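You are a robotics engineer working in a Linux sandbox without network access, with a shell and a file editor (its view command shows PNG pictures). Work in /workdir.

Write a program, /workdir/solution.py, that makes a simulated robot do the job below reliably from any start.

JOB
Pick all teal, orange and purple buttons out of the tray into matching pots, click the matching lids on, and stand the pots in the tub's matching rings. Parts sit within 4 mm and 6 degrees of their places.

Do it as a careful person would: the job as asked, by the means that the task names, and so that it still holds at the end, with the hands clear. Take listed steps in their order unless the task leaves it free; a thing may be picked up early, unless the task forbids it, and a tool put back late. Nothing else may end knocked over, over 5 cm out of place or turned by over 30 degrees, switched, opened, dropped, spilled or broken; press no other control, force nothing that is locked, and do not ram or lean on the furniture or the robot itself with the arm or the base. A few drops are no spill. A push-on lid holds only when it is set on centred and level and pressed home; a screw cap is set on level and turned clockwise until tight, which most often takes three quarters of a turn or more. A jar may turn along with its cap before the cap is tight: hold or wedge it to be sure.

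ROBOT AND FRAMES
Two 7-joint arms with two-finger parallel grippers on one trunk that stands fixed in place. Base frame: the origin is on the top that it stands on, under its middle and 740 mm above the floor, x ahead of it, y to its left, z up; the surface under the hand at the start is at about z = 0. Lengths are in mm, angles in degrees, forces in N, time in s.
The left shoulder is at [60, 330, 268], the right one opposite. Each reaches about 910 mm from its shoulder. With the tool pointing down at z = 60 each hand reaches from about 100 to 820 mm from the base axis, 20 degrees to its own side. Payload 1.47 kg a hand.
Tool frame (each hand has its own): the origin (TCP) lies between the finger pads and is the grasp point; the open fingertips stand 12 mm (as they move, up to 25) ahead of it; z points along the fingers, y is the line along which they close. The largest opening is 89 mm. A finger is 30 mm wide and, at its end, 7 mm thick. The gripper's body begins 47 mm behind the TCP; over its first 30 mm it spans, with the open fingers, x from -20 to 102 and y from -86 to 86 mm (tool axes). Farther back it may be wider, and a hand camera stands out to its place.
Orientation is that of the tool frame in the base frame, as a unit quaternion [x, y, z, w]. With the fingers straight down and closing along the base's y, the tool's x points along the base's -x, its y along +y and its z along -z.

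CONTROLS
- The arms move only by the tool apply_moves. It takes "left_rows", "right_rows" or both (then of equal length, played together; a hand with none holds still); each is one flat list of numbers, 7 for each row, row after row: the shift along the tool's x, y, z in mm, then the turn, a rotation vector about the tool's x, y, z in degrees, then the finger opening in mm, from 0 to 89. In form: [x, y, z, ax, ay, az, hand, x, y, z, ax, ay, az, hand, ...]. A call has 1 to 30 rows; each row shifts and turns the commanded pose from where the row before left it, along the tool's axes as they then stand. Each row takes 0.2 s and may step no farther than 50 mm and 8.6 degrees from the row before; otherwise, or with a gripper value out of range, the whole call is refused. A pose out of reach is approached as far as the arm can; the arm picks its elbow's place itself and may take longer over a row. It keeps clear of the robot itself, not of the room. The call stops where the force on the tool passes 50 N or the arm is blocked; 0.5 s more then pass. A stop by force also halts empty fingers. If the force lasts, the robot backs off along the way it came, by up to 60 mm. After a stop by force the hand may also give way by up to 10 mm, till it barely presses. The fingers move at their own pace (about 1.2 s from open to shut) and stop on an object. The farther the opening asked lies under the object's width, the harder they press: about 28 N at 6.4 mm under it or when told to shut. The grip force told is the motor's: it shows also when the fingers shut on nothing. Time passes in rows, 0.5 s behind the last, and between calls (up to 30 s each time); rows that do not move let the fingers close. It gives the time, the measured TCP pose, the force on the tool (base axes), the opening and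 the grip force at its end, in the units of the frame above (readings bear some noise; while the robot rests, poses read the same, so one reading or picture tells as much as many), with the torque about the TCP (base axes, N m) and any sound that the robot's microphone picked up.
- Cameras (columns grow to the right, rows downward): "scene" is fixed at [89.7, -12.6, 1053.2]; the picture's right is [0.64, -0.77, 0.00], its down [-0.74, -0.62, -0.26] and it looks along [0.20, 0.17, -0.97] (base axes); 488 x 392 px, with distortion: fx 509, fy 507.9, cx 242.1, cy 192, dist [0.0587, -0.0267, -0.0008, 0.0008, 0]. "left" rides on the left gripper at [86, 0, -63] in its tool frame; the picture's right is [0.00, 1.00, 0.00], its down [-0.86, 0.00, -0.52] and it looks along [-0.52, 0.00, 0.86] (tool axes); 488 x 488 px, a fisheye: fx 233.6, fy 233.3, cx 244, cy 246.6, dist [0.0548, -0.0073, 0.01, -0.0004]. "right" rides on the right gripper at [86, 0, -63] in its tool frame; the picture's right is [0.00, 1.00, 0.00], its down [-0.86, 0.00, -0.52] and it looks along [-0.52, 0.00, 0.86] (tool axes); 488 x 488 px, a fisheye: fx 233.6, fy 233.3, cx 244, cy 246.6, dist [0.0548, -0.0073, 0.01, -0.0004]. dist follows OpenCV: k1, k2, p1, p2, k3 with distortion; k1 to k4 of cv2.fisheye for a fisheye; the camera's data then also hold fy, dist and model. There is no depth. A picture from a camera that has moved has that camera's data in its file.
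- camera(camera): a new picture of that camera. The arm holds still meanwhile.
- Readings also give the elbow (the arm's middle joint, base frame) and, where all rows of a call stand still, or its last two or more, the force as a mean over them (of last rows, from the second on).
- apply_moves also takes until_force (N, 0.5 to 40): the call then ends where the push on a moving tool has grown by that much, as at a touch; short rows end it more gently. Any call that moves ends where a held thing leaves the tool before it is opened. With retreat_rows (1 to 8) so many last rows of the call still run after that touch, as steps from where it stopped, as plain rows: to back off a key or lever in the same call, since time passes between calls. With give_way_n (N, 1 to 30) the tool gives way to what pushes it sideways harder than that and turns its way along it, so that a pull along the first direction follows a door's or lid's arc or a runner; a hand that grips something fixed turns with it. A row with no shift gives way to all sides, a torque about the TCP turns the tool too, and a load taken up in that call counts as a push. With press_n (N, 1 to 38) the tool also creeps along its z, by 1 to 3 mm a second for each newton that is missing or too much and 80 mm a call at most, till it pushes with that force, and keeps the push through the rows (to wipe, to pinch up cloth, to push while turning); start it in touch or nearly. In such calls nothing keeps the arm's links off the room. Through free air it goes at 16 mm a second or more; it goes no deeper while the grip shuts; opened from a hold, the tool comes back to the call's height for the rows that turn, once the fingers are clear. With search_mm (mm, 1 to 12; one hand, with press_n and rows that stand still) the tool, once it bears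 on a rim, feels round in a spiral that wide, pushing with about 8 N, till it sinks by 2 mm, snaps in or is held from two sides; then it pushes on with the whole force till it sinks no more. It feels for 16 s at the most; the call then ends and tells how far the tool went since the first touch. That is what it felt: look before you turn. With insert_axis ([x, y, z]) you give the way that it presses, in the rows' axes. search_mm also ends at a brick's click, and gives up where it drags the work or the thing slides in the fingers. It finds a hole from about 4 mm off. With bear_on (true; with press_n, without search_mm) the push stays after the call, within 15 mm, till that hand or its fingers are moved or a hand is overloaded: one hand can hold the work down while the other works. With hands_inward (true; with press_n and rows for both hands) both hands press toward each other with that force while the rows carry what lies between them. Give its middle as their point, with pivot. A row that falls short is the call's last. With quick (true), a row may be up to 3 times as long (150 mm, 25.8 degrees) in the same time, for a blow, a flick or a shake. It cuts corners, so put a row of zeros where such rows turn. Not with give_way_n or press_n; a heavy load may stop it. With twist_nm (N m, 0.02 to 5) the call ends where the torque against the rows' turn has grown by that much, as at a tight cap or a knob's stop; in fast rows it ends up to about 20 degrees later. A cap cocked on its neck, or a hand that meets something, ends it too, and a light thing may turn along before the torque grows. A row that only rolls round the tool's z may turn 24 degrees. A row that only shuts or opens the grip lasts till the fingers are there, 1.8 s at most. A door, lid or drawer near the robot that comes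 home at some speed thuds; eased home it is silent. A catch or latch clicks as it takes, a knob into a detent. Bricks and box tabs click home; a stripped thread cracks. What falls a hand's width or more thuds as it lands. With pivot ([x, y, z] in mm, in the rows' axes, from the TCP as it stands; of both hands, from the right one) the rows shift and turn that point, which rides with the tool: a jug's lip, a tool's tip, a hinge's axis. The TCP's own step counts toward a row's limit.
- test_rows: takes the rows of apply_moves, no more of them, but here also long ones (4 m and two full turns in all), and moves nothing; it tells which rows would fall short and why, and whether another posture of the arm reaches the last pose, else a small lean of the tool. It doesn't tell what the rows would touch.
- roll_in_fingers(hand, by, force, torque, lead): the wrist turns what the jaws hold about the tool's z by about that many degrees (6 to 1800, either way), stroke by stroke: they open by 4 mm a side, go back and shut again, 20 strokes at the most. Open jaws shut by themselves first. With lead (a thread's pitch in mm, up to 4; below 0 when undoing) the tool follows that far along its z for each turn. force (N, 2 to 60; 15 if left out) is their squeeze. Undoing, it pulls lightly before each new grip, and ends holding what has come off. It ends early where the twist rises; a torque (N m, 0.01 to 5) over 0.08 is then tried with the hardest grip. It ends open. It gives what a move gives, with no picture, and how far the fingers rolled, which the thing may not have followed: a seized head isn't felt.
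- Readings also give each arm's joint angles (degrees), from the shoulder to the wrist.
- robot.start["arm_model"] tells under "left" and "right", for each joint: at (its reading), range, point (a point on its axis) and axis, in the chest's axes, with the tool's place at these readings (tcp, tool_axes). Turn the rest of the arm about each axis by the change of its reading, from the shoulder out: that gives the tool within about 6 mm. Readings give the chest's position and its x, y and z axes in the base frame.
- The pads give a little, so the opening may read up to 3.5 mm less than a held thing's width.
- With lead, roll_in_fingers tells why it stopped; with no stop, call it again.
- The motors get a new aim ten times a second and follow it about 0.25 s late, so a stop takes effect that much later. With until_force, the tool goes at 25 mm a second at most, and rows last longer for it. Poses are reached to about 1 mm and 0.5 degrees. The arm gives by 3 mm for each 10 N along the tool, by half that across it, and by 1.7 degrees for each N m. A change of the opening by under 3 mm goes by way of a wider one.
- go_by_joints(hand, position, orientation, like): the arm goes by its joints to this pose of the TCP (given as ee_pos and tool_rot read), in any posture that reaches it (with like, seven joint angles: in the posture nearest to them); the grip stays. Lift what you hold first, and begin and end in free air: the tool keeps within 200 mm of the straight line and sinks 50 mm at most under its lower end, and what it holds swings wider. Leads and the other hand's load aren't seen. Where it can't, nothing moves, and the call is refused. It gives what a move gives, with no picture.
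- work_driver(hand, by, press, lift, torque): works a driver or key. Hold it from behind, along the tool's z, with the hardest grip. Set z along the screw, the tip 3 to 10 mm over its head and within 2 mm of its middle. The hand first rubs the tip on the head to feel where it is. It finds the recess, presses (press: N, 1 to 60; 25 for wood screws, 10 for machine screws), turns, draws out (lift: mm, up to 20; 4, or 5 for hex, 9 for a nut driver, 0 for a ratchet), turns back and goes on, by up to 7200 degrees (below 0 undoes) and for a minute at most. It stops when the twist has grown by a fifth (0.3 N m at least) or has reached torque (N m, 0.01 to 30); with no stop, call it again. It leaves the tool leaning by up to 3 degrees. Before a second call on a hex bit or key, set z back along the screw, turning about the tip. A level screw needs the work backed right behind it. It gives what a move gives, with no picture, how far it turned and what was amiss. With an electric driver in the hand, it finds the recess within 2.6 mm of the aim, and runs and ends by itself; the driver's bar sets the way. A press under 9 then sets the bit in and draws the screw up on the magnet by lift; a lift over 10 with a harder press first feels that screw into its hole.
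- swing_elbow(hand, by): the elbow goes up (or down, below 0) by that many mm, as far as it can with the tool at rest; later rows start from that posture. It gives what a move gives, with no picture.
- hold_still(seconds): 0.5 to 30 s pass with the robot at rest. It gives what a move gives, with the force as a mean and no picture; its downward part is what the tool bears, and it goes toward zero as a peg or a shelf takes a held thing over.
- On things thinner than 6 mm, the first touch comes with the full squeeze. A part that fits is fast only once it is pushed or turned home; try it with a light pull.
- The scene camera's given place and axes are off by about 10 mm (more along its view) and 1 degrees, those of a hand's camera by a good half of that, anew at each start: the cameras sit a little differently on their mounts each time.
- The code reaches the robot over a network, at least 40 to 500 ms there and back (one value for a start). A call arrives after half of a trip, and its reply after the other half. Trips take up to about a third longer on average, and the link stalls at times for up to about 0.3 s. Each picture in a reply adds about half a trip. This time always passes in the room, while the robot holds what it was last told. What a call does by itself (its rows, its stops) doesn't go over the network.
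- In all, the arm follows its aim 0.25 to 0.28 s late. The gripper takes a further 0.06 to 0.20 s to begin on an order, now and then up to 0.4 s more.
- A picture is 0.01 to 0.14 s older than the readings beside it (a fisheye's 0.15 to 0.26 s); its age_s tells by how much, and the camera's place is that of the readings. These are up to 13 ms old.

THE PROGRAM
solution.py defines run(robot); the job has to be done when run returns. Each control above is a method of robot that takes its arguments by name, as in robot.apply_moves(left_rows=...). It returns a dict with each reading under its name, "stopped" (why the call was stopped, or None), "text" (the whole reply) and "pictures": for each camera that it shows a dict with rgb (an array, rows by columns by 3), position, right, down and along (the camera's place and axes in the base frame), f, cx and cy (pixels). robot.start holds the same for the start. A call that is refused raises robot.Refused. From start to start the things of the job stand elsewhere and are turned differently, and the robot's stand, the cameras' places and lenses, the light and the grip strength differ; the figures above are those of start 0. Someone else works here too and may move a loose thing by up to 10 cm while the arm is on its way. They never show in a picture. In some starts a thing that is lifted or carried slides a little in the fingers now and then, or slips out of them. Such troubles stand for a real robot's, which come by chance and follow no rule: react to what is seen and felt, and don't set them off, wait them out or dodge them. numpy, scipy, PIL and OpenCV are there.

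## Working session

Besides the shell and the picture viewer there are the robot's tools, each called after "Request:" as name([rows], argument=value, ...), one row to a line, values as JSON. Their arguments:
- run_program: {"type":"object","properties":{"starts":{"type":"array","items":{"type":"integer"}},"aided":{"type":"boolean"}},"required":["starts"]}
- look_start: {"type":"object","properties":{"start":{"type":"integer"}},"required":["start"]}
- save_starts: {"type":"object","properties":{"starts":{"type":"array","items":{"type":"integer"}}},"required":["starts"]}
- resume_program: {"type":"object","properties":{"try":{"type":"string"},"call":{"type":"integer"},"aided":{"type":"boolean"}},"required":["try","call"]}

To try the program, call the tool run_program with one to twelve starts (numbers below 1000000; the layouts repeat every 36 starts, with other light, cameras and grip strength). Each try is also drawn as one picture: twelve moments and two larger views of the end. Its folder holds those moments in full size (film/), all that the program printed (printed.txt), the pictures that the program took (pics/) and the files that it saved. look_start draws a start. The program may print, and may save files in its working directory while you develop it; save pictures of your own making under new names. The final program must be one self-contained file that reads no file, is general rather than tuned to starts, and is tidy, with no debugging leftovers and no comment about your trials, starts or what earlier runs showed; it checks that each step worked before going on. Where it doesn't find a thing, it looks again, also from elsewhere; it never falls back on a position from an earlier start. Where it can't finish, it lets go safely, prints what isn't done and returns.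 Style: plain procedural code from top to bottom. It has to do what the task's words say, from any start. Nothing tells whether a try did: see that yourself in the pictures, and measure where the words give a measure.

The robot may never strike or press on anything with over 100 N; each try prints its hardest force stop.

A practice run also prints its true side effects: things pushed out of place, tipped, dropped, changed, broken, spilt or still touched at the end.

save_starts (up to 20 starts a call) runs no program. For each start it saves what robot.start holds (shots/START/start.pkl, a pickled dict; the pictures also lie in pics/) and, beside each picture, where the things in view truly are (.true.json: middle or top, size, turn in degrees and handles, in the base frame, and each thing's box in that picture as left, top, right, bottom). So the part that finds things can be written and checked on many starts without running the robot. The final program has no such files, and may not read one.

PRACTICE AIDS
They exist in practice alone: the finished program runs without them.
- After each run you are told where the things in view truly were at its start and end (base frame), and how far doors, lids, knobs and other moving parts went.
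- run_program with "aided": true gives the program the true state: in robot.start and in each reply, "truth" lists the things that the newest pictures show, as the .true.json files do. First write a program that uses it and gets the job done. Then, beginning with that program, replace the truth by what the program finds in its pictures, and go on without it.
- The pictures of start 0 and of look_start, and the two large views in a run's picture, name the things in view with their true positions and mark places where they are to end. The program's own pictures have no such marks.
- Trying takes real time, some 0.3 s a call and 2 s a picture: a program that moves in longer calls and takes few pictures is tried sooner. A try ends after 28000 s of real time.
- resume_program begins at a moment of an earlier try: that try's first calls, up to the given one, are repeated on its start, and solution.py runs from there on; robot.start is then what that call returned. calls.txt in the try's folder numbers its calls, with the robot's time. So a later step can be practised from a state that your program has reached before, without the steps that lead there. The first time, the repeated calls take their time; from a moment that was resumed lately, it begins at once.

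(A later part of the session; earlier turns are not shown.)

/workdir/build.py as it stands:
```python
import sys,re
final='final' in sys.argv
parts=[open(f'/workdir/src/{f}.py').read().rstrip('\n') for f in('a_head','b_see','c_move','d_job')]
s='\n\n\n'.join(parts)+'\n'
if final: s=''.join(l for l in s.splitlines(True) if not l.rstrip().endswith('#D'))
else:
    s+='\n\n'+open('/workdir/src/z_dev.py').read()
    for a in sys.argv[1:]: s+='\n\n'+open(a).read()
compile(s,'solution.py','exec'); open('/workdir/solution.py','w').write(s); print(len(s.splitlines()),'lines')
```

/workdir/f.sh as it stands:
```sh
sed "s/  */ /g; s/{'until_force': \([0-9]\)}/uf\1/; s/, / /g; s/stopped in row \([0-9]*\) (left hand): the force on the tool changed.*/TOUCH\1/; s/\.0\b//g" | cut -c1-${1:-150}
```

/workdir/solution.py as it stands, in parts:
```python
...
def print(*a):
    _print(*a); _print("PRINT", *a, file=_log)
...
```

```bash
cd /workdir && grep -B9 "fingers missed" runs/027_start88/log.txt | ./f.sh 170; grep "thing purple button" runs/027_start88/log.txt | head -6; echo; grep -A12 "PICK orange button button \[15" runs/027_start98/log.txt | ./f.sh 170; grep -B8 "fingers missed" runs/027_start91/log.txt | ./f.sh 150; grep "thing teal button" runs/027_start91/log.txt | head -8; grep -B4 "not where" runs/027_start94/log.txt | ./f.sh 170
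```

```text
100 . l joints [308 300.3 190.4 -6.7 -0.1] w 32.6 Fz 1.3 [3 -44 2 159 2 64 -1] 
102 . l 6 [194.2 310.7 89.1 -7.4 -29.7] w 32.6 Fz 0 [4 -27 4 167 1 70 -1] 
102 over [161. 318. 30. -7. -30.] twist 0 room 8 margin 4
102 locate pic 17 purple button fit 1.00 share 0.79 shift [-1.2 0.3] ERR prior [ 0. -0.1] best [-1.5 -0.4] found [-1.2 0.1] z 7 tilt 0
106 . l 6 uf4 [169.7 318.2 48.8 -7.1 -30.1] w 32.6 Fz -0.7 [3 -24 3 173 1 60 -1] 
107 . l 3 uf4 [168.8 316.8 46.4 -6.5 -30.5] w 32.6 Fz -0.3 [3 -23 4 173 1 59 -1] 
109 . l 9 uf3 [159.9 319.1 31.2 -7 -29.7] w 32.6 Fz -0.3 [3 -21 4 176 1 55 -1] 
111 . l 1 [159.9 319.1 31.2 -7 -29.7] w 2.9 Fz 0.5 [3 -21 4 176 1 55 -1] 
112 . l 1 [159.9 319.1 31.1 -7 -29.7] w 32.2 Fz 0.1 [3 -21 4 176 1 55 -1] 
PRINT Looking again: the fingers missed the purple button
56    thing purple button [158. 273.] 1.00 err [0.7 0.2]
56    thing purple button [149. 319.] 0.99 err [0.  0.1]
56    thing purple button [341. 113.] 0.97 err [0.7 0.7]
154    thing purple button [340. 113.] 1.00 err [-0.   0.7]
154    thing purple button [208. 304.] 0.99 err [0.1 0. ]
154    thing purple button [157. 273.] 0.99 err [0.  0.1]

91 PICK orange button button [153. 323.]
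94 . l 10 [308.5 308.7 189.2 -4.9 0] w 32.2 Fz 0.2 [-14 -46 17 159 14 66 -12] 
95 . l joints [309.3 310.1 189.5 -4.9 0] w 32.2 Fz 0.1 [4 -44 0 160 0 64 0] 
97 . l 6 [194.4 318.6 92.4 -4.5 -29.8] w 32.2 Fz 0 [4 -28 0 167 0 71 0] 
97 over [161. 322. 30. -5. -30.] twist 0 room 11.8 margin 4
97 locate pic 17 orange button fit 1.00 share 0.82 shift [0.8 0. ] ERR prior [-0.1 1.5] best [-0.8 1.1] found [0.7 1.5] z 7 tilt 0
100 . l 7 uf4 [171.4 322.3 45.9 -4.3 -30.4] w 32.2 Fz 0.2 [4 -22 0 173 0 59 0] 
103 . l 9 uf3 [163.3 320.1 29.3 -4.8 -29.8] w 32.2 Fz -0.5 [4 -20 0 175 0 54 0] 
104 . l 2 uf4 [161.3 321.4 30.1 -4.8 -29.8] w 32.2 Fz -0.7 [4 -20 0 176 0 54 0] 
105 . l 1 [161.4 321.4 30.1 -4.8 -29.8] w 18.5 Fz 0 [4 -20 0 176 0 54 0] 
107 . l 5 [190.2 318.6 81.3 -4.7 -29.9] w 18.5 Fz 0.1 [4 -26 0 168 0 68 0] 
110 . l 12 [542.9 298.8 108.9 -3.7 -0.2] w 18.5 Fz -1.3 [3 12 0 123 0 45 0] 
110 over [543. 297. 76. -4. 0.] twist 0 room 19.6 margin 151
226 PICK teal button button [345. 69.]
232 . l 15 [340.1 69.5 99.7 -2.6 -0.1] w 31.7 Fz 0.4 [5 -5 37 144 4 39 37] 
232 over [341. 69. 30. -3. 0.] twist 40 room 9.2 margin 111
232 locate pic 35 teal button fit 1.00 share 0.65 shift [1.1 1. ] ERR prior [-0.4 -0.7] best [-0.6 0.1] found [0.7 0.4] z 11 tilt 0
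235 . l 7 uf4 [341.8 67.7 47.5 -2.6 0.1] w 31.7 Fz -0.5 [5 5 36 146 -6 29 45] 
237 . l 8 uf3 [341.5 68.2 30.6 -2.6 0.1] w 31.7 Fz -0.5 [6 9 34 146 -11 26 48] 
239 . l 1 [341.5 68.3 30.5 -2.6 -0.5] w 3 Fz -0.5 [6 9 35 146 -10 26 48] 
240 . l 1 [341.5 68.3 30.5 -2.6 -0.5] w 32.1 Fz 0 [6 9 35 146 -10 26 48] 
PRINT Looking again: the fingers missed the teal button
53    thing teal button [446. -93.] 0.99 err [-0.3  0.5]
53    thing teal button [ 331. -167.] 0.99 err [ 0.3 -0. ]
53    thing teal button [345.  69.] 0.96 err [-0.4  0.7]
53    thing teal button [251.  41.] 0.95 err [ 0.8 -0. ]
283    thing teal button [447. -94.] 0.99 err [ 0.5 -0.5]
283    thing teal button [ 332. -167.] 0.99 err [0.8 0.2]
283    thing teal button [315. 130.] 0.97 err [-0.2  1.1]
181 . l 4 [172.2 107.1 85.7 -3.3 0] w 18.5 Fz 1.1 [61 -30 2 171 1 39 59] 
184 . l 11 [369.8 365.5 102.3 66.3 0] w 18.5 Fz 0 [14 -19 -22 158 -11 40 68] 
184 over [369. 365. 72. 66. 0.] twist 60 room 33.4 margin 91
184 locate pic 27 teal pot fit 0.00 share 0.00 shift [0. 0.] ERR prior [-51.5 -24.6] best [-51.5 -24.6] found [-51.5 -24.6] z 21 tilt 0
PRINT Looking again: the teal pot is not where it was
```

```bash
cd /workdir && cp -r src tmp/src_027 && python3 build.py final && awk 'length>110 {print FILENAME": "FNR": "length}' solution.py | wc -l; awk 'length>112 {print FNR": "$0}' solution.py; python3 -m pyflakes solution.py 2>&1 | head; grep -n "log\|trace\|truth\|open(" solution.py; python3 - <<'EOF'
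import ast,re
s=open('/workdir/solution.py').read(); t=ast.parse(s)
names=[n.name for n in t.body if isinstance(n,ast.FunctionDef)]+[x.id for n in t.body if isinstance(n,ast.Assign) for tt in n.targets for x in ast.walk(tt) if isinstance(x,ast.Name)]
print('unused',[n for n in names if len(re.findall(r'\b'+n+r'\b',s))<2])
for f in t.body:
    if isinstance(f,ast.FunctionDef):
        st={x.id for x in ast.walk(f) if isinstance(x,ast.Name) and isinstance(x.ctx,ast.Store)}|{a.arg for a in f.args.args}
        ld={x.id for x in ast.walk(f) if isinstance(x,ast.Name) and isinstance(x.ctx,ast.Load)}
        if st-ld-{'_'}: print(f.name,'unused local',st-ld-{'_'})
        if st&set(names): print(f.name,'shadows',st&set(names))
EOF
```

```text
1330 lines
8
751:     return world["fixed"] + pots + [tub()] + [world["tray"]] * (world["held"]["thing"]["kind"] in ("pot", "closed"))
868:             poses.append(np.r_[thing["xy"] - ahead * unit(heading) + aside * unit(heading + 90), z, heading, lean])
1047:         shift = locate(look(robot), kind, thing["colour"], thing["xy"], floor_under(kind, thing["xy"])) - thing["xy"]
1258:     return sorted((t for t in things("button") if t["colour"] in ORDER), key=lambda t: length(t["xy"] - BASE["left"]))
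python3.13: No module named pyflakes
490:    shade = np.log(sample(view["grey"], pixels) + 20)
500:    wood = cv2.morphologyEx(wood.astype(np.uint8), cv2.MORPH_OPEN, np.ones((7, 7), np.uint8))
893:def way_to_open(thing):
1060:    way = way_to_open(thing)
unused []
find_panels shadows {'run'}
```

```bash
cd /workdir && awk 'length>110 {print FILENAME": "FNR": "length}' src/*.py && grep -n "run" src/b_see.py | head -20 && cat ed.py build.py
```

```text
src/b_see.py: 327: 122
src/b_see.py: 375: 111
src/c_move.py: 187: 116
src/c_move.py: 307: 115
src/d_job.py: 47: 112
src/d_job.py: 90: 112
src/d_job.py: 121: 117
src/d_job.py: 212: 141
src/d_job.py: 338: 118
src/d_job.py: 399: 111
src/z_dev.py: 10: 135
src/z_dev.py: 11: 228
src/z_dev.py: 17: 137
src/z_dev.py: 21: 148
src/z_dev.py: 27: 126
src/z_dev.py: 32: 199
314:        runs = np.sort(along[np.abs(depth) < 5])
315:        runs = runs[np.searchsorted(runs, runs + 20) - np.searchsorted(runs, runs - 20) > 3]
316:        run = max(np.split(runs, np.flatnonzero(np.diff(runs) > 90) + 1), key=len)
317:        if len(run) < 20:
320:        face = grid(25, 150, run[0] - 22, run[-1] + 22, 1)
323:        left = min(lines.max(initial=run[-1] - 8) + 13, run[-1] + 22)
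324:        right = max(lines.min(initial=run[0] + 8) - 13, run[0] - 22)
327:        log("panel", len(run), "turn", turn, "slope", round(slope, 2), "foot", round(foot), round(right), round(left))  #D
def sub(f,*pairs):
    p=f'/workdir/src/{f}.py'; s=open(p).read()
    for a,b in zip(pairs[::2],pairs[1::2]):
        assert s.count(a)==1,(s.count(a),a)
        s=s.replace(a,b)
    open(p,'w').write(s)
def between(f,a,b,new):
    p=f'/workdir/src/{f}.py'; s=open(p).read(); i=s.index(a); j=s.index(b,i) if b else len(s)
    open(p,'w').write(s[:i]+new+s[j:])
import sys,re
final='final' in sys.argv
parts=[open(f'/workdir/src/{f}.py').read().rstrip('\n') for f in('a_head','b_see','c_move','d_job')]
s='\n\n\n'.join(parts)+'\n'
if final: s=''.join(l for l in s.splitlines(True) if not l.rstrip().endswith('#D'))
else:
    s+='\n\n'+open('/workdir/src/z_dev.py').read()
    for a in sys.argv[1:]: s+='\n\n'+open(a).read()
compile(s,'solution.py','exec'); open('/workdir/solution.py','w').write(s); print(len(s.splitlines()),'lines')
```

```bash
cd /workdir && cat src/a_head.py src/b_see.py
```

```text
"""Sort buttons into pots, click the lids on and stand the pots in the tub's rings.

Everything is found in pictures of the hand camera, whose mount is first calibrated on the
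tub's rings. A pose is [x, y, z, heading, lean]: the heading is the side on which the camera
rides, and a positive lean points the fingers toward that side.
"""
from itertools import product

import cv2
import numpy as np
from scipy.optimize import least_squares
from scipy.spatial.transform import Rotation

ORDER = {"teal": 4, "orange": 4, "purple": 3}
# Middle hue, half width of the hue window and usual saturation.
PAINT = {"teal": (166, 16, 0.70), "orange": (28, 11, 0.80), "purple": (255, 22, 0.48),
         "pink": (330, 18, 0.70)}
BASE = {"left": np.array([60.0, 330.0]), "right": np.array([60.0, -330.0])}
BENCH = (10, 690, -520, 780)

# Radius and height of each kind of thing; "closed" is a pot with its lid on.
SIZE = {"button": (9.5, 15), "lid": (29.5, 10.5), "pot": (27, 42), "closed": (29.5, 45.5)}
# Opening on the way in, width when held, and height of the fingertips over the thing's foot.
GRIP = {"button": (32, 18.6, 1.2), "lid": (73, 58.3, 1.2), "pot": (68, 53.5, 16),
        "closed": (72, 58.3, 29)}
RING_TOP, RING_FLOOR, RING_PITCH = 19, 3, 74
TRAY_HALF, TRAY_TOP, TRAY_FLOOR = (79, 123), 16, 4

# Poses from which the camera looks over the bench, and how they vary from round to round.
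STATIONS = [(400, 620, 240, 90, 0), (400, 500, 240, 90, 0), (400, 360, 240, 90, 0),
            (400, 220, 240, 90, 0), (400, 80, 240, 90, 0), (400, -60, 240, 90, 0),
            (400, -180, 240, 70, -10), (400, -275, 215, 45, -20), (300, -260, 220, -70, 15),
            (230, -200, 240, -90, 0), (250, -80, 240, -90, 0), (250, 50, 240, -90, 0),
            (250, 190, 240, -90, 0), (280, 330, 240, -90, 0), (250, 470, 240, -90, 0)]
SHIFTS = [(0, 0, 0, 0, 0), (10, 45, -20, -6, 0), (-10, 20, -40, 4, 0)]

state = {}
world = {}


class Trouble(Exception):
    """A step did not go as planned."""


def wrap(angle):
    return (angle + 180) % 360 - 180


def unit(degrees):
    angle = np.radians(degrees)
    return np.stack([np.cos(angle), np.sin(angle)], -1)


def bearing(vector):
    return np.degrees(np.arctan2(vector[..., 1], vector[..., 0]))


def length(vector):
    return np.linalg.norm(vector, axis=-1)


def at_height(xy, z):
    xy = np.asarray(xy, float)
    return np.concatenate([xy, np.broadcast_to(z, xy.shape[:-1])[..., None]], -1)


def grid(x0, x1, y0, y1, step):
    xs, ys = np.arange(x0, x1 + 1e-6, step), np.arange(y0, y1 + 1e-6, step)
    return np.stack(np.meshgrid(xs, ys, indexing="ij"), -1)


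def arc(radius, z, step, half=180, middle=0):
    angles = np.arange(0, 360, step) if half == 180 else np.arange(-half, half + 1, step)
    return at_height(radius * unit(middle + angles), z)


# ---------------------------------------------------------------- solids

def solid(xy, top, radius=0, half=(0, 0), turn=0, slope=0):
    """An upright box with rounded corners, whose front may lean back by slope."""
    return {"xy": np.array(xy, float), "top": top, "radius": radius, "half": half,
            "axes": np.array([unit(turn), unit(turn + 90)]).T, "slope": slope}


def gap_to(solids, points):
    """Distance from each point to the nearest of the solids, at most 60 mm."""
    gap = np.full(points.shape[:-1], 60.0)
    if not gap.size:
        return gap
    flat = points.reshape(-1, 3)
    low, high = flat.min(0), flat.max(0)
    for s in solids:
        away = length(s["xy"] - np.clip(s["xy"], low[:2], high[:2]))
        if away > 60 + s["radius"] + np.hypot(*s["half"]) or low[2] > s["top"] + 60:
            continue
        local = (points[..., :2] - s["xy"]) @ s["axes"]
        u, z = local[..., 0], points[..., 2]
        du = np.maximum(u, s["slope"] * z - u) - s["half"][0]
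        dv = np.abs(local[..., 1]) - s["half"][1]
        side = np.hypot(np.maximum(du, 0), np.maximum(dv, 0)) - s["radius"]
        side += np.minimum(np.maximum(du, dv), 0)
        gap = np.minimum(gap, np.maximum(side, z - s["top"]))
    return gap


def tip_ahead(opening):
    return np.interp(opening, [0, 19, 32, 45, 60, 72, 89], [24.6, 25, 25, 23.8, 21.2, 18.3, 12.2])


def box_points(x0, x1, y0, y1, z0, z1, step):
    lines = [np.linspace(a, b, int(np.ceil((b - a) / step)) + 1)
             for a, b in ((x0, x1), (y0, y1), (z0, z1))]
    points = np.stack(np.meshgrid(*lines), -1).reshape(-1, 3)
    return points[((points == (x0, y0, z0)) | (points == (x1, y1, z1))).any(1)]


def finger_parts(opening):
    """Points on the tip, shank and knuckle of both fingers, in tool axes."""
    y, z = opening / 2, tip_ahead(opening)
    parts = [box_points(-15, 15, y, y + 7, z - 20, z, 7.5),
             box_points(-15, 15, y, y + 13, z - 42, z - 20, 15),
             box_points(-18, 18, y, y + 28, z - 60, z - 42, 18)]
    return parts + [p * (1, -1, 1) for p in parts]


def hand_points(opening):
    """Points on the fingers, knuckles, body, camera and wrist, in tool axes."""
    wide = max(opening / 2 + 42, 66)
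    return np.vstack(finger_parts(opening) + [
        box_points(-20, 20, -wide, wide, -77, tip_ahead(opening) - 60, 24),
        box_points(-40, 40, -64, 64, -160, -60, 40),
        box_points(62, 106, -22, 22, -90, -44, 23),
        box_points(-50, 50, -50, 50, -320, -160, 55)])


def grip_points(kind):
    """Points on the hand, and on all that its fingertips sweep as they close on such a thing."""
    opening, width, _ = GRIP[kind]
    y, z = opening / 2 + 7, tip_ahead(width)
    return np.vstack([hand_points(opening), box_points(-15, 15, -y, y, z - 10, z, 3.4)])


def thing_points(kind):
    """Points on the outside of a thing, from the middle of its foot."""
    radius, top = SIZE[kind]
    return np.vstack([arc(radius, 0, 20), arc(radius, top, 20), arc(radius / 2, 0, 90)])


# ---------------------------------------------------------------- pictures

def mount_view(view, mount):
    """Set a view's camera pose from the reported one and the mount's correction."""
    view["eye"] = view["told_eye"] + view["told_axes"] @ mount[:3]
    view["axes"] = view["told_axes"] @ Rotation.from_rotvec(mount[3:], degrees=True).as_matrix()


def lens(view, angle):
    q, k = np.minimum(angle * angle, 2.0), view["k"]
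    return 1 + q * (k[0] + q * (k[1] + q * (k[2] + q * k[3])))


def project(view, points):
    d = (points - view["eye"]) @ view["axes"]
    off = length(d[..., :2]) + 1e-9
    angle = np.arctan2(off, d[..., 2])
    return view["c"] + view["f"] * d[..., :2] * (angle * lens(view, angle) / off)[..., None]


def rays(view, pixels):
    flat = (pixels - view["c"]) / view["f"]
    off = length(flat) + 1e-9
    angle = off
    for _ in range(8):
        angle = off / lens(view, angle)
    return at_height(flat * (np.sin(angle) / off)[..., None], np.cos(angle)) @ view["axes"].T


def on_level(view, pixels, z):
    d = rays(view, pixels)
    reach = (z - view["eye"][2]) / np.minimum(d[..., 2], -0.05)
    return view["eye"][:2] + d[..., :2] * reach[..., None]


def sample(image, pixels):
    count = pixels.size // 2
    padded = np.zeros((count // 1000 + 1, 1000, 2), np.float32)
    padded.reshape(-1, 2)[:count] = pixels.reshape(-1, 2)
    return cv2.remap(image, padded, None, cv2.INTER_LINEAR).ravel()[:count].reshape(pixels.shape[:-1])


def in_sight(view, pixels):
    return sample(view["clear"], pixels) > 250


def mask_view(view):
    """Mark the pixels that show the bench, not the hand, its load or something tall."""
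    rows, cols = view["grey"].shape
    pixels = grid(1.5, cols, 1.5, rows, 4).transpose(1, 0, 2)
    levels = np.arange(50, min(view["eye"][2], 320), 14)[:, None, None]
    tall = [s for s in world["fixed"] if s["top"] > 50]
    hidden = (gap_to(tall, at_height(on_level(view, pixels, levels), levels)) < 0).any(0)
    hidden |= (length(pixels - view["c"]) > 258) | (pixels[..., 1] > 0.83 * rows)
    hidden = cv2.resize(hidden.astype(np.uint8), (cols, rows), interpolation=cv2.INTER_NEAREST)
    for part in view["own"]:
        cv2.fillConvexPoly(hidden, cv2.convexHull(project(view, part).astype(np.int32)), 1)
    view["clear"] = 255 - 255 * cv2.dilate(hidden, np.ones((9, 9), np.uint8))


def make_view(picture, hand, own):
    """A picture with its camera, and how strongly each pixel bears each paint."""
    rgb = np.asarray(picture["rgb"], np.float32)
    axes = np.array([picture["right"], picture["down"], picture["along"]], float).T
    view = {"hand": hand, "own": own, "told_eye": np.array(picture["position"], float),
            "told_axes": Rotation.from_matrix(axes).as_matrix(), "k": picture["dist"],
            "f": np.array([picture["f"], picture["fy"]]),
            "c": np.array([picture["cx"], picture["cy"]]), "grey": rgb.mean(2)}
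    hue = cv2.cvtColor(rgb / 255, cv2.COLOR_RGB2HSV)[..., 0]
    top = rgb.max(2)
    saturation = (top - rgb.min(2)) / (top + 6)
    # Where the picture is too bright, paints look pale and orange looks yellow.
    saturation *= 1 + 0.4 * np.clip((top - 235) / 17, 0, 1)
    hue[(top > 238) & (hue > 30) & (hue < 62)] = 30
    for colour, (middle, window, usual) in PAINT.items():
        view[colour] = np.clip(2 * (1.3 - np.abs(hue - middle) / window), 0, 1) * saturation / usual
    view["black"] = np.clip((95 - top) / 50, 0, 1) * (saturation < 0.4)
    mount_view(view, world["mount"].get(hand, np.zeros(6)))
    mask_view(view)
    return view


# ---------------------------------------------------------------- finding things

# With x toward the camera: points that a thing's paint covers, and points that it leaves free.
PATTERN = {
    "button": (np.vstack([arc(2, 8, 120), arc(6, 7, 45)]), arc(17, 7, 30)),
    "lid": (np.vstack([arc(12, 10.5, 60), arc(25, 10.5, 20)]),
            np.vstack([arc(36, 0, 20, 80), arc(36, 10.5, 20, 80, 180)])),
    "closed": (np.vstack([arc(12, 45.5, 60), arc(25, 45.5, 20)]), arc(35, 45.5, 11, 110, 180)),
    "ring": (arc(32.1, RING_TOP, 12), np.vstack([arc(20, RING_TOP, 30), arc(40, RING_TOP, 30)])),
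    "pot": (np.vstack([arc(27, 22, 11, 55), arc(27, 28.5, 11, 55)]),
            np.vstack([arc(27, 7, 11, 55), arc(27, 42, 11, 55)]))}
# One painted point of each kind: how far toward the camera from its middle, and how high.
ANCHOR = {"button": (0, 7), "lid": (0, 10.5), "closed": (0, 45.5), "ring": (32.1, RING_TOP),
          "pot": (27, 27)}
# Arcs of the paint's outline, with 1 where the paint lies inside the arc and -1 where outside.
OUTLINE = {
    "button": [(arc(9.3, 5.5, 10, 80), 1), (arc(9.3, 10, 10, 80, 180), 1)],
    "lid": [(arc(29.3, 0, 5, 80), 1), (arc(29.3, 10.5, 5, 85, 180), 1)],
    "closed": [(arc(29.3, 45.5, 5, 95, 180), 1)],
    "ring": [(arc(34.5, RING_TOP, 6), 1), (arc(29.7, RING_TOP, 6), -1)],
    "pot": [(arc(27, 15, 3, 54), 1), (arc(27, 35, 3, 54), -1)]}


def facing(view, xy, points, floor):
    toward = view["eye"][:2] - xy
    toward = (toward / (length(toward)[..., None] + 1e-9))[..., None, :]
    across = toward[..., ::-1] * (-1, 1)
    return at_height(xy[..., None, :] + points[:, :1] * toward + points[:, 1:2] * across,
                     points[:, 2] + np.asarray(floor)[..., None])


def match(view, kind, colour, xy, floor=0, share=0.75):
    """How well such a thing at xy fits a view, and the weight that this view deserves there."""
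    off = length(view["eye"][:2] - xy)
    slant = np.degrees(np.arctan2(off, view["eye"][2] - ANCHOR[kind][1]))
    seen = (slant < 66) & (slant > (22 if kind == "pot" else -1))
    gain, means = 4 if kind == "pot" else 2.5, []
    for points in PATTERN[kind]:
        pixels = project(view, facing(view, xy, points, floor))
        ok = in_sight(view, pixels)
        painted = np.clip(gain * sample(view[colour], pixels) - 0.6, 0, 1)
        means.append((painted * ok).sum(-1) / np.maximum(ok.sum(-1), 1))
        seen = seen & (ok.mean(-1) > share)
    return means[0] - means[1], seen / np.hypot(off, view["eye"][2])


def agreement(views, kind, colour, xy, floor=0):
    """The views' mean fit of such a thing at xy, and how many of them see that place."""
    fits, weights = np.array([match(v, kind, colour, xy, floor) for v in views]).swapaxes(0, 1)
    return (fits * weights).sum(0) / (weights.sum(0) + 1e-12), (weights > 0).sum(0)


def peaks(places, scores, least, apart):
    best = []
    for i in np.argsort(-scores):
        if scores[i] < least:
            break
        if all(length(places[i] - xy) > apart for xy, _ in best):
            best.append((places[i], scores[i]))
    return best


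def on_bench(xy):
    x, y = xy[..., 0], xy[..., 1]
    return (x > BENCH[0]) & (x < BENCH[1]) & (y > BENCH[2]) & (y < BENCH[3])


def spot(view, kind, colour, least):
    """Places where one view shows such a thing, the best first."""
    pixels = np.argwhere((view[colour] > 0.35) & (view["clear"] > 0))[:, ::-1].astype(float)
    forward, z = ANCHOR[kind]
    xy = on_level(view, pixels, z)
    xy = xy - forward * unit(bearing(view["eye"][:2] - xy))
    xy = 2 * np.unique(np.round(xy[on_bench(xy)] / 2), axis=0)
    if not len(xy):
        return []
    fit, weight = match(view, kind, colour, xy)
    return peaks(xy, fit * (weight > 0), least, 14 if kind == "button" else 30)


def search(views, kind, colour, least):
    """Places where the views agree on such a thing, the best first."""
    seeds = [hit for view in views for hit in spot(view, kind, colour, 0.4)]
    if not seeds:
        return []
    seeds = peaks(np.array([xy for xy, _ in seeds]), np.array([fit for _, fit in seeds]), 0, 5)
    xy = np.vstack([xy + grid(-4, 4, -4, 4, 2).reshape(-1, 2) for xy, _ in seeds])
    fit, count = agreement(views, kind, colour, xy, floor_under(kind, xy))
    return peaks(xy, fit - 0.1 * (count < min(2, len(views))), least, 14 if kind == "button" else 30)


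def edge_points(view, kind, colour, xy, floor, reach):
    """Pixels on the paint's outline near where it is expected: column, row, height, radius."""
    steps = np.arange(-reach - 1, reach + 1.01, 0.25)
    found = []
    for points, side in OUTLINE[kind]:
        radius = length(points[0, :2])
        points = facing(view, xy, points, floor)
        outward = at_height((points[:, :2] - xy) / radius, 0)
        pixels = project(view, points[:, None] + outward[:, None] * steps[:, None])
        paint = sample(view[colour], pixels)
        drop = side * (paint[:, :-8] - paint[:, 8:])
        steepest = drop.max(1, keepdims=True)
        near = np.abs(np.arange(drop.shape[1]) - drop.argmax(1)[:, None]) <= 6
        weight = np.clip(drop - 0.6 * steepest, 0, None) * near
        off = (weight * steps[4:-4]).sum(1) / (weight.sum(1) + 1e-9)
        ok = in_sight(view, pixels).all(1) & (steepest[:, 0] > 0.2) & (np.abs(off) < reach - 0.3)
        edge = project(view, points + outward * off[:, None])
        found.append(np.c_[edge, points[:, 2], np.full(len(points), radius)][ok])
    return np.vstack(found)


def refine(views, kind, colour, xy, floor=0):
    """The middle of a thing from its outline, and the share of the outline that bears it out."""
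    views = [v for v in views if match(v, kind, colour, xy, floor, 0.3)[1] > 0]
    share = 0
    for reach in (5, 4, 2.5):
        edges = [edge_points(v, kind, colour, xy, floor, reach) for v in views]
        if sum(map(len, edges)) < 12:
            return xy, 0
        points = np.vstack([on_level(v, e[:, :2], e[:, 2]) for v, e in zip(views, edges)])
        radii = np.vstack(edges)[:, 3]
        fit = least_squares(lambda c: length(points - c) - radii, xy, loss="cauchy", f_scale=0.8)
        xy = fit.x
        share = (np.abs(fit.fun) < 1.2).sum() / (len(views) * sum(len(p) for p, _ in OUTLINE[kind]))
    return xy, share


def slide_along(view, arcs, colour, xy, floor, way):
    """How far along a way from xy an outline fits best, and how well its worst arc fits there."""
    shifts = np.arange(-10, 10.1, 0.25)
    fits = []
    for points, side in arcs:
        outward = 1.3 * side * points * (1, 1, 0) / length(points[0, :2])
        inner, outer = (project(view, facing(view, xy + shifts[:, None] * way, edge, floor))
                        for edge in (points - outward, points + outward))
        ok = in_sight(view, inner) & in_sight(view, outer)
        drop = np.clip(sample(view[colour], inner) - sample(view[colour], outer), 0, 0.7)
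        fits.append((drop * ok).sum(1) / np.maximum(ok.sum(1), 1))
    total = np.prod(np.add(fits, 0.02), 0)
    weight = np.clip(total - 0.7 * total.max(), 1e-9, None) * (np.abs(shifts - shifts[total.argmax()]) < 3)
    return weight @ shifts / weight.sum(), np.min(fits, 0)[total.argmax()]


def calibrate(views):
    """Fit the camera's mount so that all views agree on the three rings. True if that worked."""
    hand, sightings, rings = views[0]["hand"], [], []
    for i, colour in enumerate(ORDER):
        hits = [(v, xy) for v in views for xy, _ in spot(v, "ring", colour, 0.45)[:1]]
        if len(hits) < 2:
            return False
        rings.append(np.median([xy for _, xy in hits], axis=0))
        sightings += [(v, i, colour, xy) for v, xy in hits if length(xy - rings[i]) < 30]

    def residuals(x, edges):
        for view in views:
            mount_view(view, x[:6])
        middles = x[6:12].reshape(3, 2)
        spacing = np.sort(length(middles - np.roll(middles, 1, 0))) - RING_PITCH * np.array([1, 1, 2])
        terms = [x[:3] / 20, x[3:6] / 2, np.tile(spacing, 40)]
        for view, i, e in edges:
            off = length(on_level(view, e[:, :2], e[:, 2]) - middles[i]) - e[:, 3]
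            scale = 250 / length(view["eye"] - at_height(middles[i], RING_TOP))
            terms.append(off * scale - x[12 + i] * np.sign(e[:, 3] - 32))
        return np.concatenate(terms)

    # The unknowns: the mount, the rings' middles and how much wider each ring's paint looks.
    x = np.r_[world["mount"].get(hand, np.zeros(6)), np.ravel(rings), 0, 0, 0]
    for reach in (4, 2):
        edges = [(v, i, edge_points(v, "ring", colour, xy, 0, reach)) for v, i, colour, xy in sightings]
        x = least_squares(residuals, x, loss="soft_l1", f_scale=0.4, args=(edges,)).x
        misfit = np.median(np.abs(residuals(x, edges)))
        sightings = [(v, i, colour, x[6 + 2 * i:8 + 2 * i]) for v in views for i, colour in enumerate(ORDER)
                     if match(v, "ring", colour, x[6 + 2 * i:8 + 2 * i])[1] > 0]
    log("calibrate", hand, x[:6].round(1), "misfit", round(misfit, 2), len(sightings))  #D
    if misfit > 0.5:
        return False
    world["mount"][hand] = x[:6]
    world["rings"] = dict(zip(ORDER, x[6:12].reshape(3, 2)))
    return True


# ---------------------------------------------------------------- the room

def feature_cloud(views):
    """Points in space on which at least three views agree."""
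    sift, features, cloud = cv2.SIFT_create(contrastThreshold=0.015, edgeThreshold=12), [], []
    for view in views:
        large = cv2.resize(view["grey"].astype(np.uint8), None, fx=2, fy=2, interpolation=cv2.INTER_CUBIC)
        keys, marks = sift.detectAndCompute(large, cv2.resize(view["clear"], large.shape[::-1]))
        if len(keys) > 5:
            pixels = np.array([key.pt for key in keys]) / 2 - 0.375
            features.append((view["eye"], rays(view, pixels), np.sqrt(marks / marks.sum(1, keepdims=True))))
    for eye, own, own_marks in features:
        depths = []
        for other_eye, other, other_marks in features:
            shift = other_eye - eye
            if not 30 < length(shift) < 330:
                continue
            normal = np.cross(shift, own)
            likeness = own_marks @ other_marks.T
            on_line = likeness * (np.abs(normal @ other.T) < 0.006 * length(normal)[:, None])
            partner = other[on_line.argmax(1)]
            cosine = (own * partner).sum(1)
            depth = (own @ shift - cosine * (partner @ shift)) / (1 - cosine ** 2 + 1e-9)
            ok = (on_line.max(1) > np.maximum(0.85, likeness.max(1) - 0.03)) & (depth > 60) & (cosine < 0.99)
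            depths.append(np.where(ok, depth, np.nan))
        if len(depths) > 1:
            depths = np.sort(np.array(depths).T, 1)
            same = np.diff(depths, axis=1) < 0.03 * depths[:, 1:]
            depth = depths[np.arange(len(own)), same.argmax(1)]
            cloud.append((eye + own * depth[:, None])[same.any(1)])
    return np.vstack(cloud + [np.zeros((0, 3))])


def find_panels(views):
    """Cards and stands that lean back from the robot, as solids."""
    cloud = feature_cloud(views)
    cloud = cloud[(cloud[:, 2] > 28) & (cloud[:, 2] < 300) & (cloud[:, 0] < BENCH[1])]
    cloud = cloud[cloud[:, 0] > np.mean([xy[0] for xy in world["rings"].values()])]
    panels = []
    while len(cloud) >= 20 and len(panels) < 3:
        best = (0,)
        for turn in np.arange(-30, 31, 2):
            for slope in np.arange(0.1, 0.7, 0.04):
                foot = np.sort(cloud[:, :2] @ unit(turn) - slope * cloud[:, 2])
                count = np.searchsorted(foot, foot + 8) - np.arange(len(foot))
                best = max(best, (count.max() - abs(turn) / 10, turn, slope, foot[count.argmax()] + 4))
        _, turn, slope, foot = best
        depth = cloud[:, :2] @ unit(turn) - slope * cloud[:, 2] - foot
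        along = cloud[:, :2] @ unit(turn + 90)
        runs = np.sort(along[np.abs(depth) < 5])
        runs = runs[np.searchsorted(runs, runs + 20) - np.searchsorted(runs, runs - 20) > 3]
        run = max(np.split(runs, np.flatnonzero(np.diff(runs) > 90) + 1), key=len)
        if len(run) < 20:
            break
        # The panel ends just outside its outermost printed lines.
        face = grid(25, 150, run[0] - 22, run[-1] + 22, 1)
        places = (foot + slope * face[..., :1]) * unit(turn) + face[..., 1:] * unit(turn + 90)
        lines = face[0, np.median(overhead(views, places, face[..., 0], ridges), 0) < -0.025, 1]
        left = min(lines.max(initial=run[-1] - 8) + 13, run[-1] + 22)
        right = max(lines.min(initial=run[0] + 8) - 13, run[0] - 22)
        middle = (foot + 95) * unit(turn) + (left + right) / 2 * unit(turn + 90)
        panels.append(solid(middle, 280, 0, (100, (left - right) / 2), turn, slope))
        log("panel", len(run), "turn", turn, "slope", round(slope, 2), "foot", round(foot), round(right), round(left))  #D
        cloud = cloud[(along > left + 20) | (along < right - 20)]
    return panels


def overhead(views, places, z, feature):
    """The weighted mean over the views of a feature, on a grid of places at height z."""
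    total, weights = 0, 1e-12
    for view in views:
        pixels = project(view, at_height(places, z))
        ok = cv2.erode(in_sight(view, pixels).astype(np.uint8), np.ones((9, 9), np.uint8))
        weight = ok / (1 + (length(places - view["eye"][:2]) / 250) ** 4)
        total, weights = total + weight * feature(view, pixels), weights + weight
    return (total / weights).astype(np.float32)


def ridges(view, pixels):
    shade = np.log(sample(view["grey"], pixels) + 20)
    return np.clip(shade - cv2.GaussianBlur(shade, (0, 0), 2.5), -0.12, 0.12)


def map_room(views):
    """Find what stays where it is: tall panels, the sample displays and the tray."""
    world["fixed"] += find_panels(views)
    step = 1.5
    places = grid(*BENCH, step)
    wood = overhead(views, places, 10, lambda view, pixels: sample(view["orange"], pixels)) > 0.33
    wood = cv2.morphologyEx(wood.astype(np.uint8), cv2.MORPH_OPEN, np.ones((7, 7), np.uint8))
    for contour in cv2.findContours(wood, cv2.RETR_EXTERNAL, cv2.CHAIN_APPROX_NONE)[0]:
        outline = places[contour[:, 0, 1], contour[:, 0, 0]].astype(np.float32)
        middle, size, turn = cv2.minAreaRect(outline)
        deep, wide = np.ptp(outline, axis=0)
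        if max(size) > 130 and min(size) > 26:
            world["fixed"].append(solid(middle, 24, 2, np.array(size) / 2, turn))
            log("board", np.round(middle), np.round(size), round(turn))  #D
        elif wide > 90 and wide > 3 * deep:
            # A narrow bar is the foot of a sample stand, with a shade card lying before it.
            turn = (turn + 45) % 90 - 45
            world["fixed"].append(solid(middle + 88 * unit(turn), 280, 0, (100, wide / 2 + 12), turn, 0.5))
            world["fixed"].append(solid(middle - 138 * unit(turn), 15, 2, (108, wide / 2 + 12), turn))
            log("stand", np.round(middle), np.round(size), round(turn))  #D
    for view in views:
        mask_view(view)
    ridge = overhead(views, places, TRAY_TOP - 1, ridges)
    best = (-1,)
    for turn in np.arange(-90, 90, 1.5):
        rim = solid((0, 0), 99, 10, np.array(TRAY_HALF) - 10, turn)
        kernel = np.abs(gap_to([rim], at_height(grid(-150, 150, -150, 150, step), 0))) < 1.3
        fit = cv2.filter2D(ridge, -1, kernel.astype(np.float32) / kernel.sum(), borderType=cv2.BORDER_CONSTANT)
        best = max(best, (fit.max(), turn, fit.argmax()))
    world["tray"] = solid(places.reshape(-1, 2)[best[2]], TRAY_TOP, 0, TRAY_HALF, best[1])
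    log("tray", world["tray"]["xy"], best[:2])  #D


def map_plain(views):
    """Note the places where the bench is bare, once the loose things are gone."""
    places = grid(*BENCH, 1.5)
    busy = cv2.blur(overhead(views, places, 5, lambda v, p: np.abs(ridges(v, p))), (5, 5)) > 0.022
    for thing in world["things"]:
        busy &= length(places - thing["xy"]) > SIZE[thing["kind"]][0] + 22
    clear = 1.5 * cv2.distanceTransform(1 - busy.astype(np.uint8), cv2.DIST_L2, 5)
    world["plain"] = places[::4, ::4][clear[::4, ::4] > 34]


def tub():
    ends = sorted(world["rings"].values(), key=lambda xy: xy[1])
    return solid(np.mean(ends, 0), 24, 0, (122, 49), bearing(ends[2] - ends[0]))


def floor_under(kind, xy):
    """The height of the surface on which such a thing at xy stands."""
    points = at_height(xy, 0)
    floor = np.zeros(points.shape[:-1])
    if kind != "ring" and "tray" in world:
        floor += TRAY_FLOOR * (gap_to([world["tray"]], points) < 0)
        in_ring = np.min([length(xy - ring) for ring in world["rings"].values()], 0) < 22
        floor += np.where(in_ring, RING_FLOOR, RING_TOP) * (gap_to([tub()], points) < 0)
    return floor


def body(thing, padding=0):
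    radius, top = SIZE[thing["kind"]]
    return solid(thing["xy"], floor_under(thing["kind"], thing["xy"]) + top, radius + padding)


def obstacles(*spared):
    """All solids on the bench, but for the spared things."""
    if "tray" not in world:
        return world["fixed"]
    tray = world["tray"]
    turn = bearing(tray["axes"][:, 0])
    solids = world["fixed"] + [tub()]
    for side, (far, wide) in enumerate([TRAY_HALF, TRAY_HALF[::-1]] * 2):
        way = turn + 90 * side
        solids.append(solid(tray["xy"] + far * unit(way), TRAY_TOP, 2, (0, wide), way))
    return solids + [body(thing) for thing in world["things"] if not any(thing is other for other in spared)]
```

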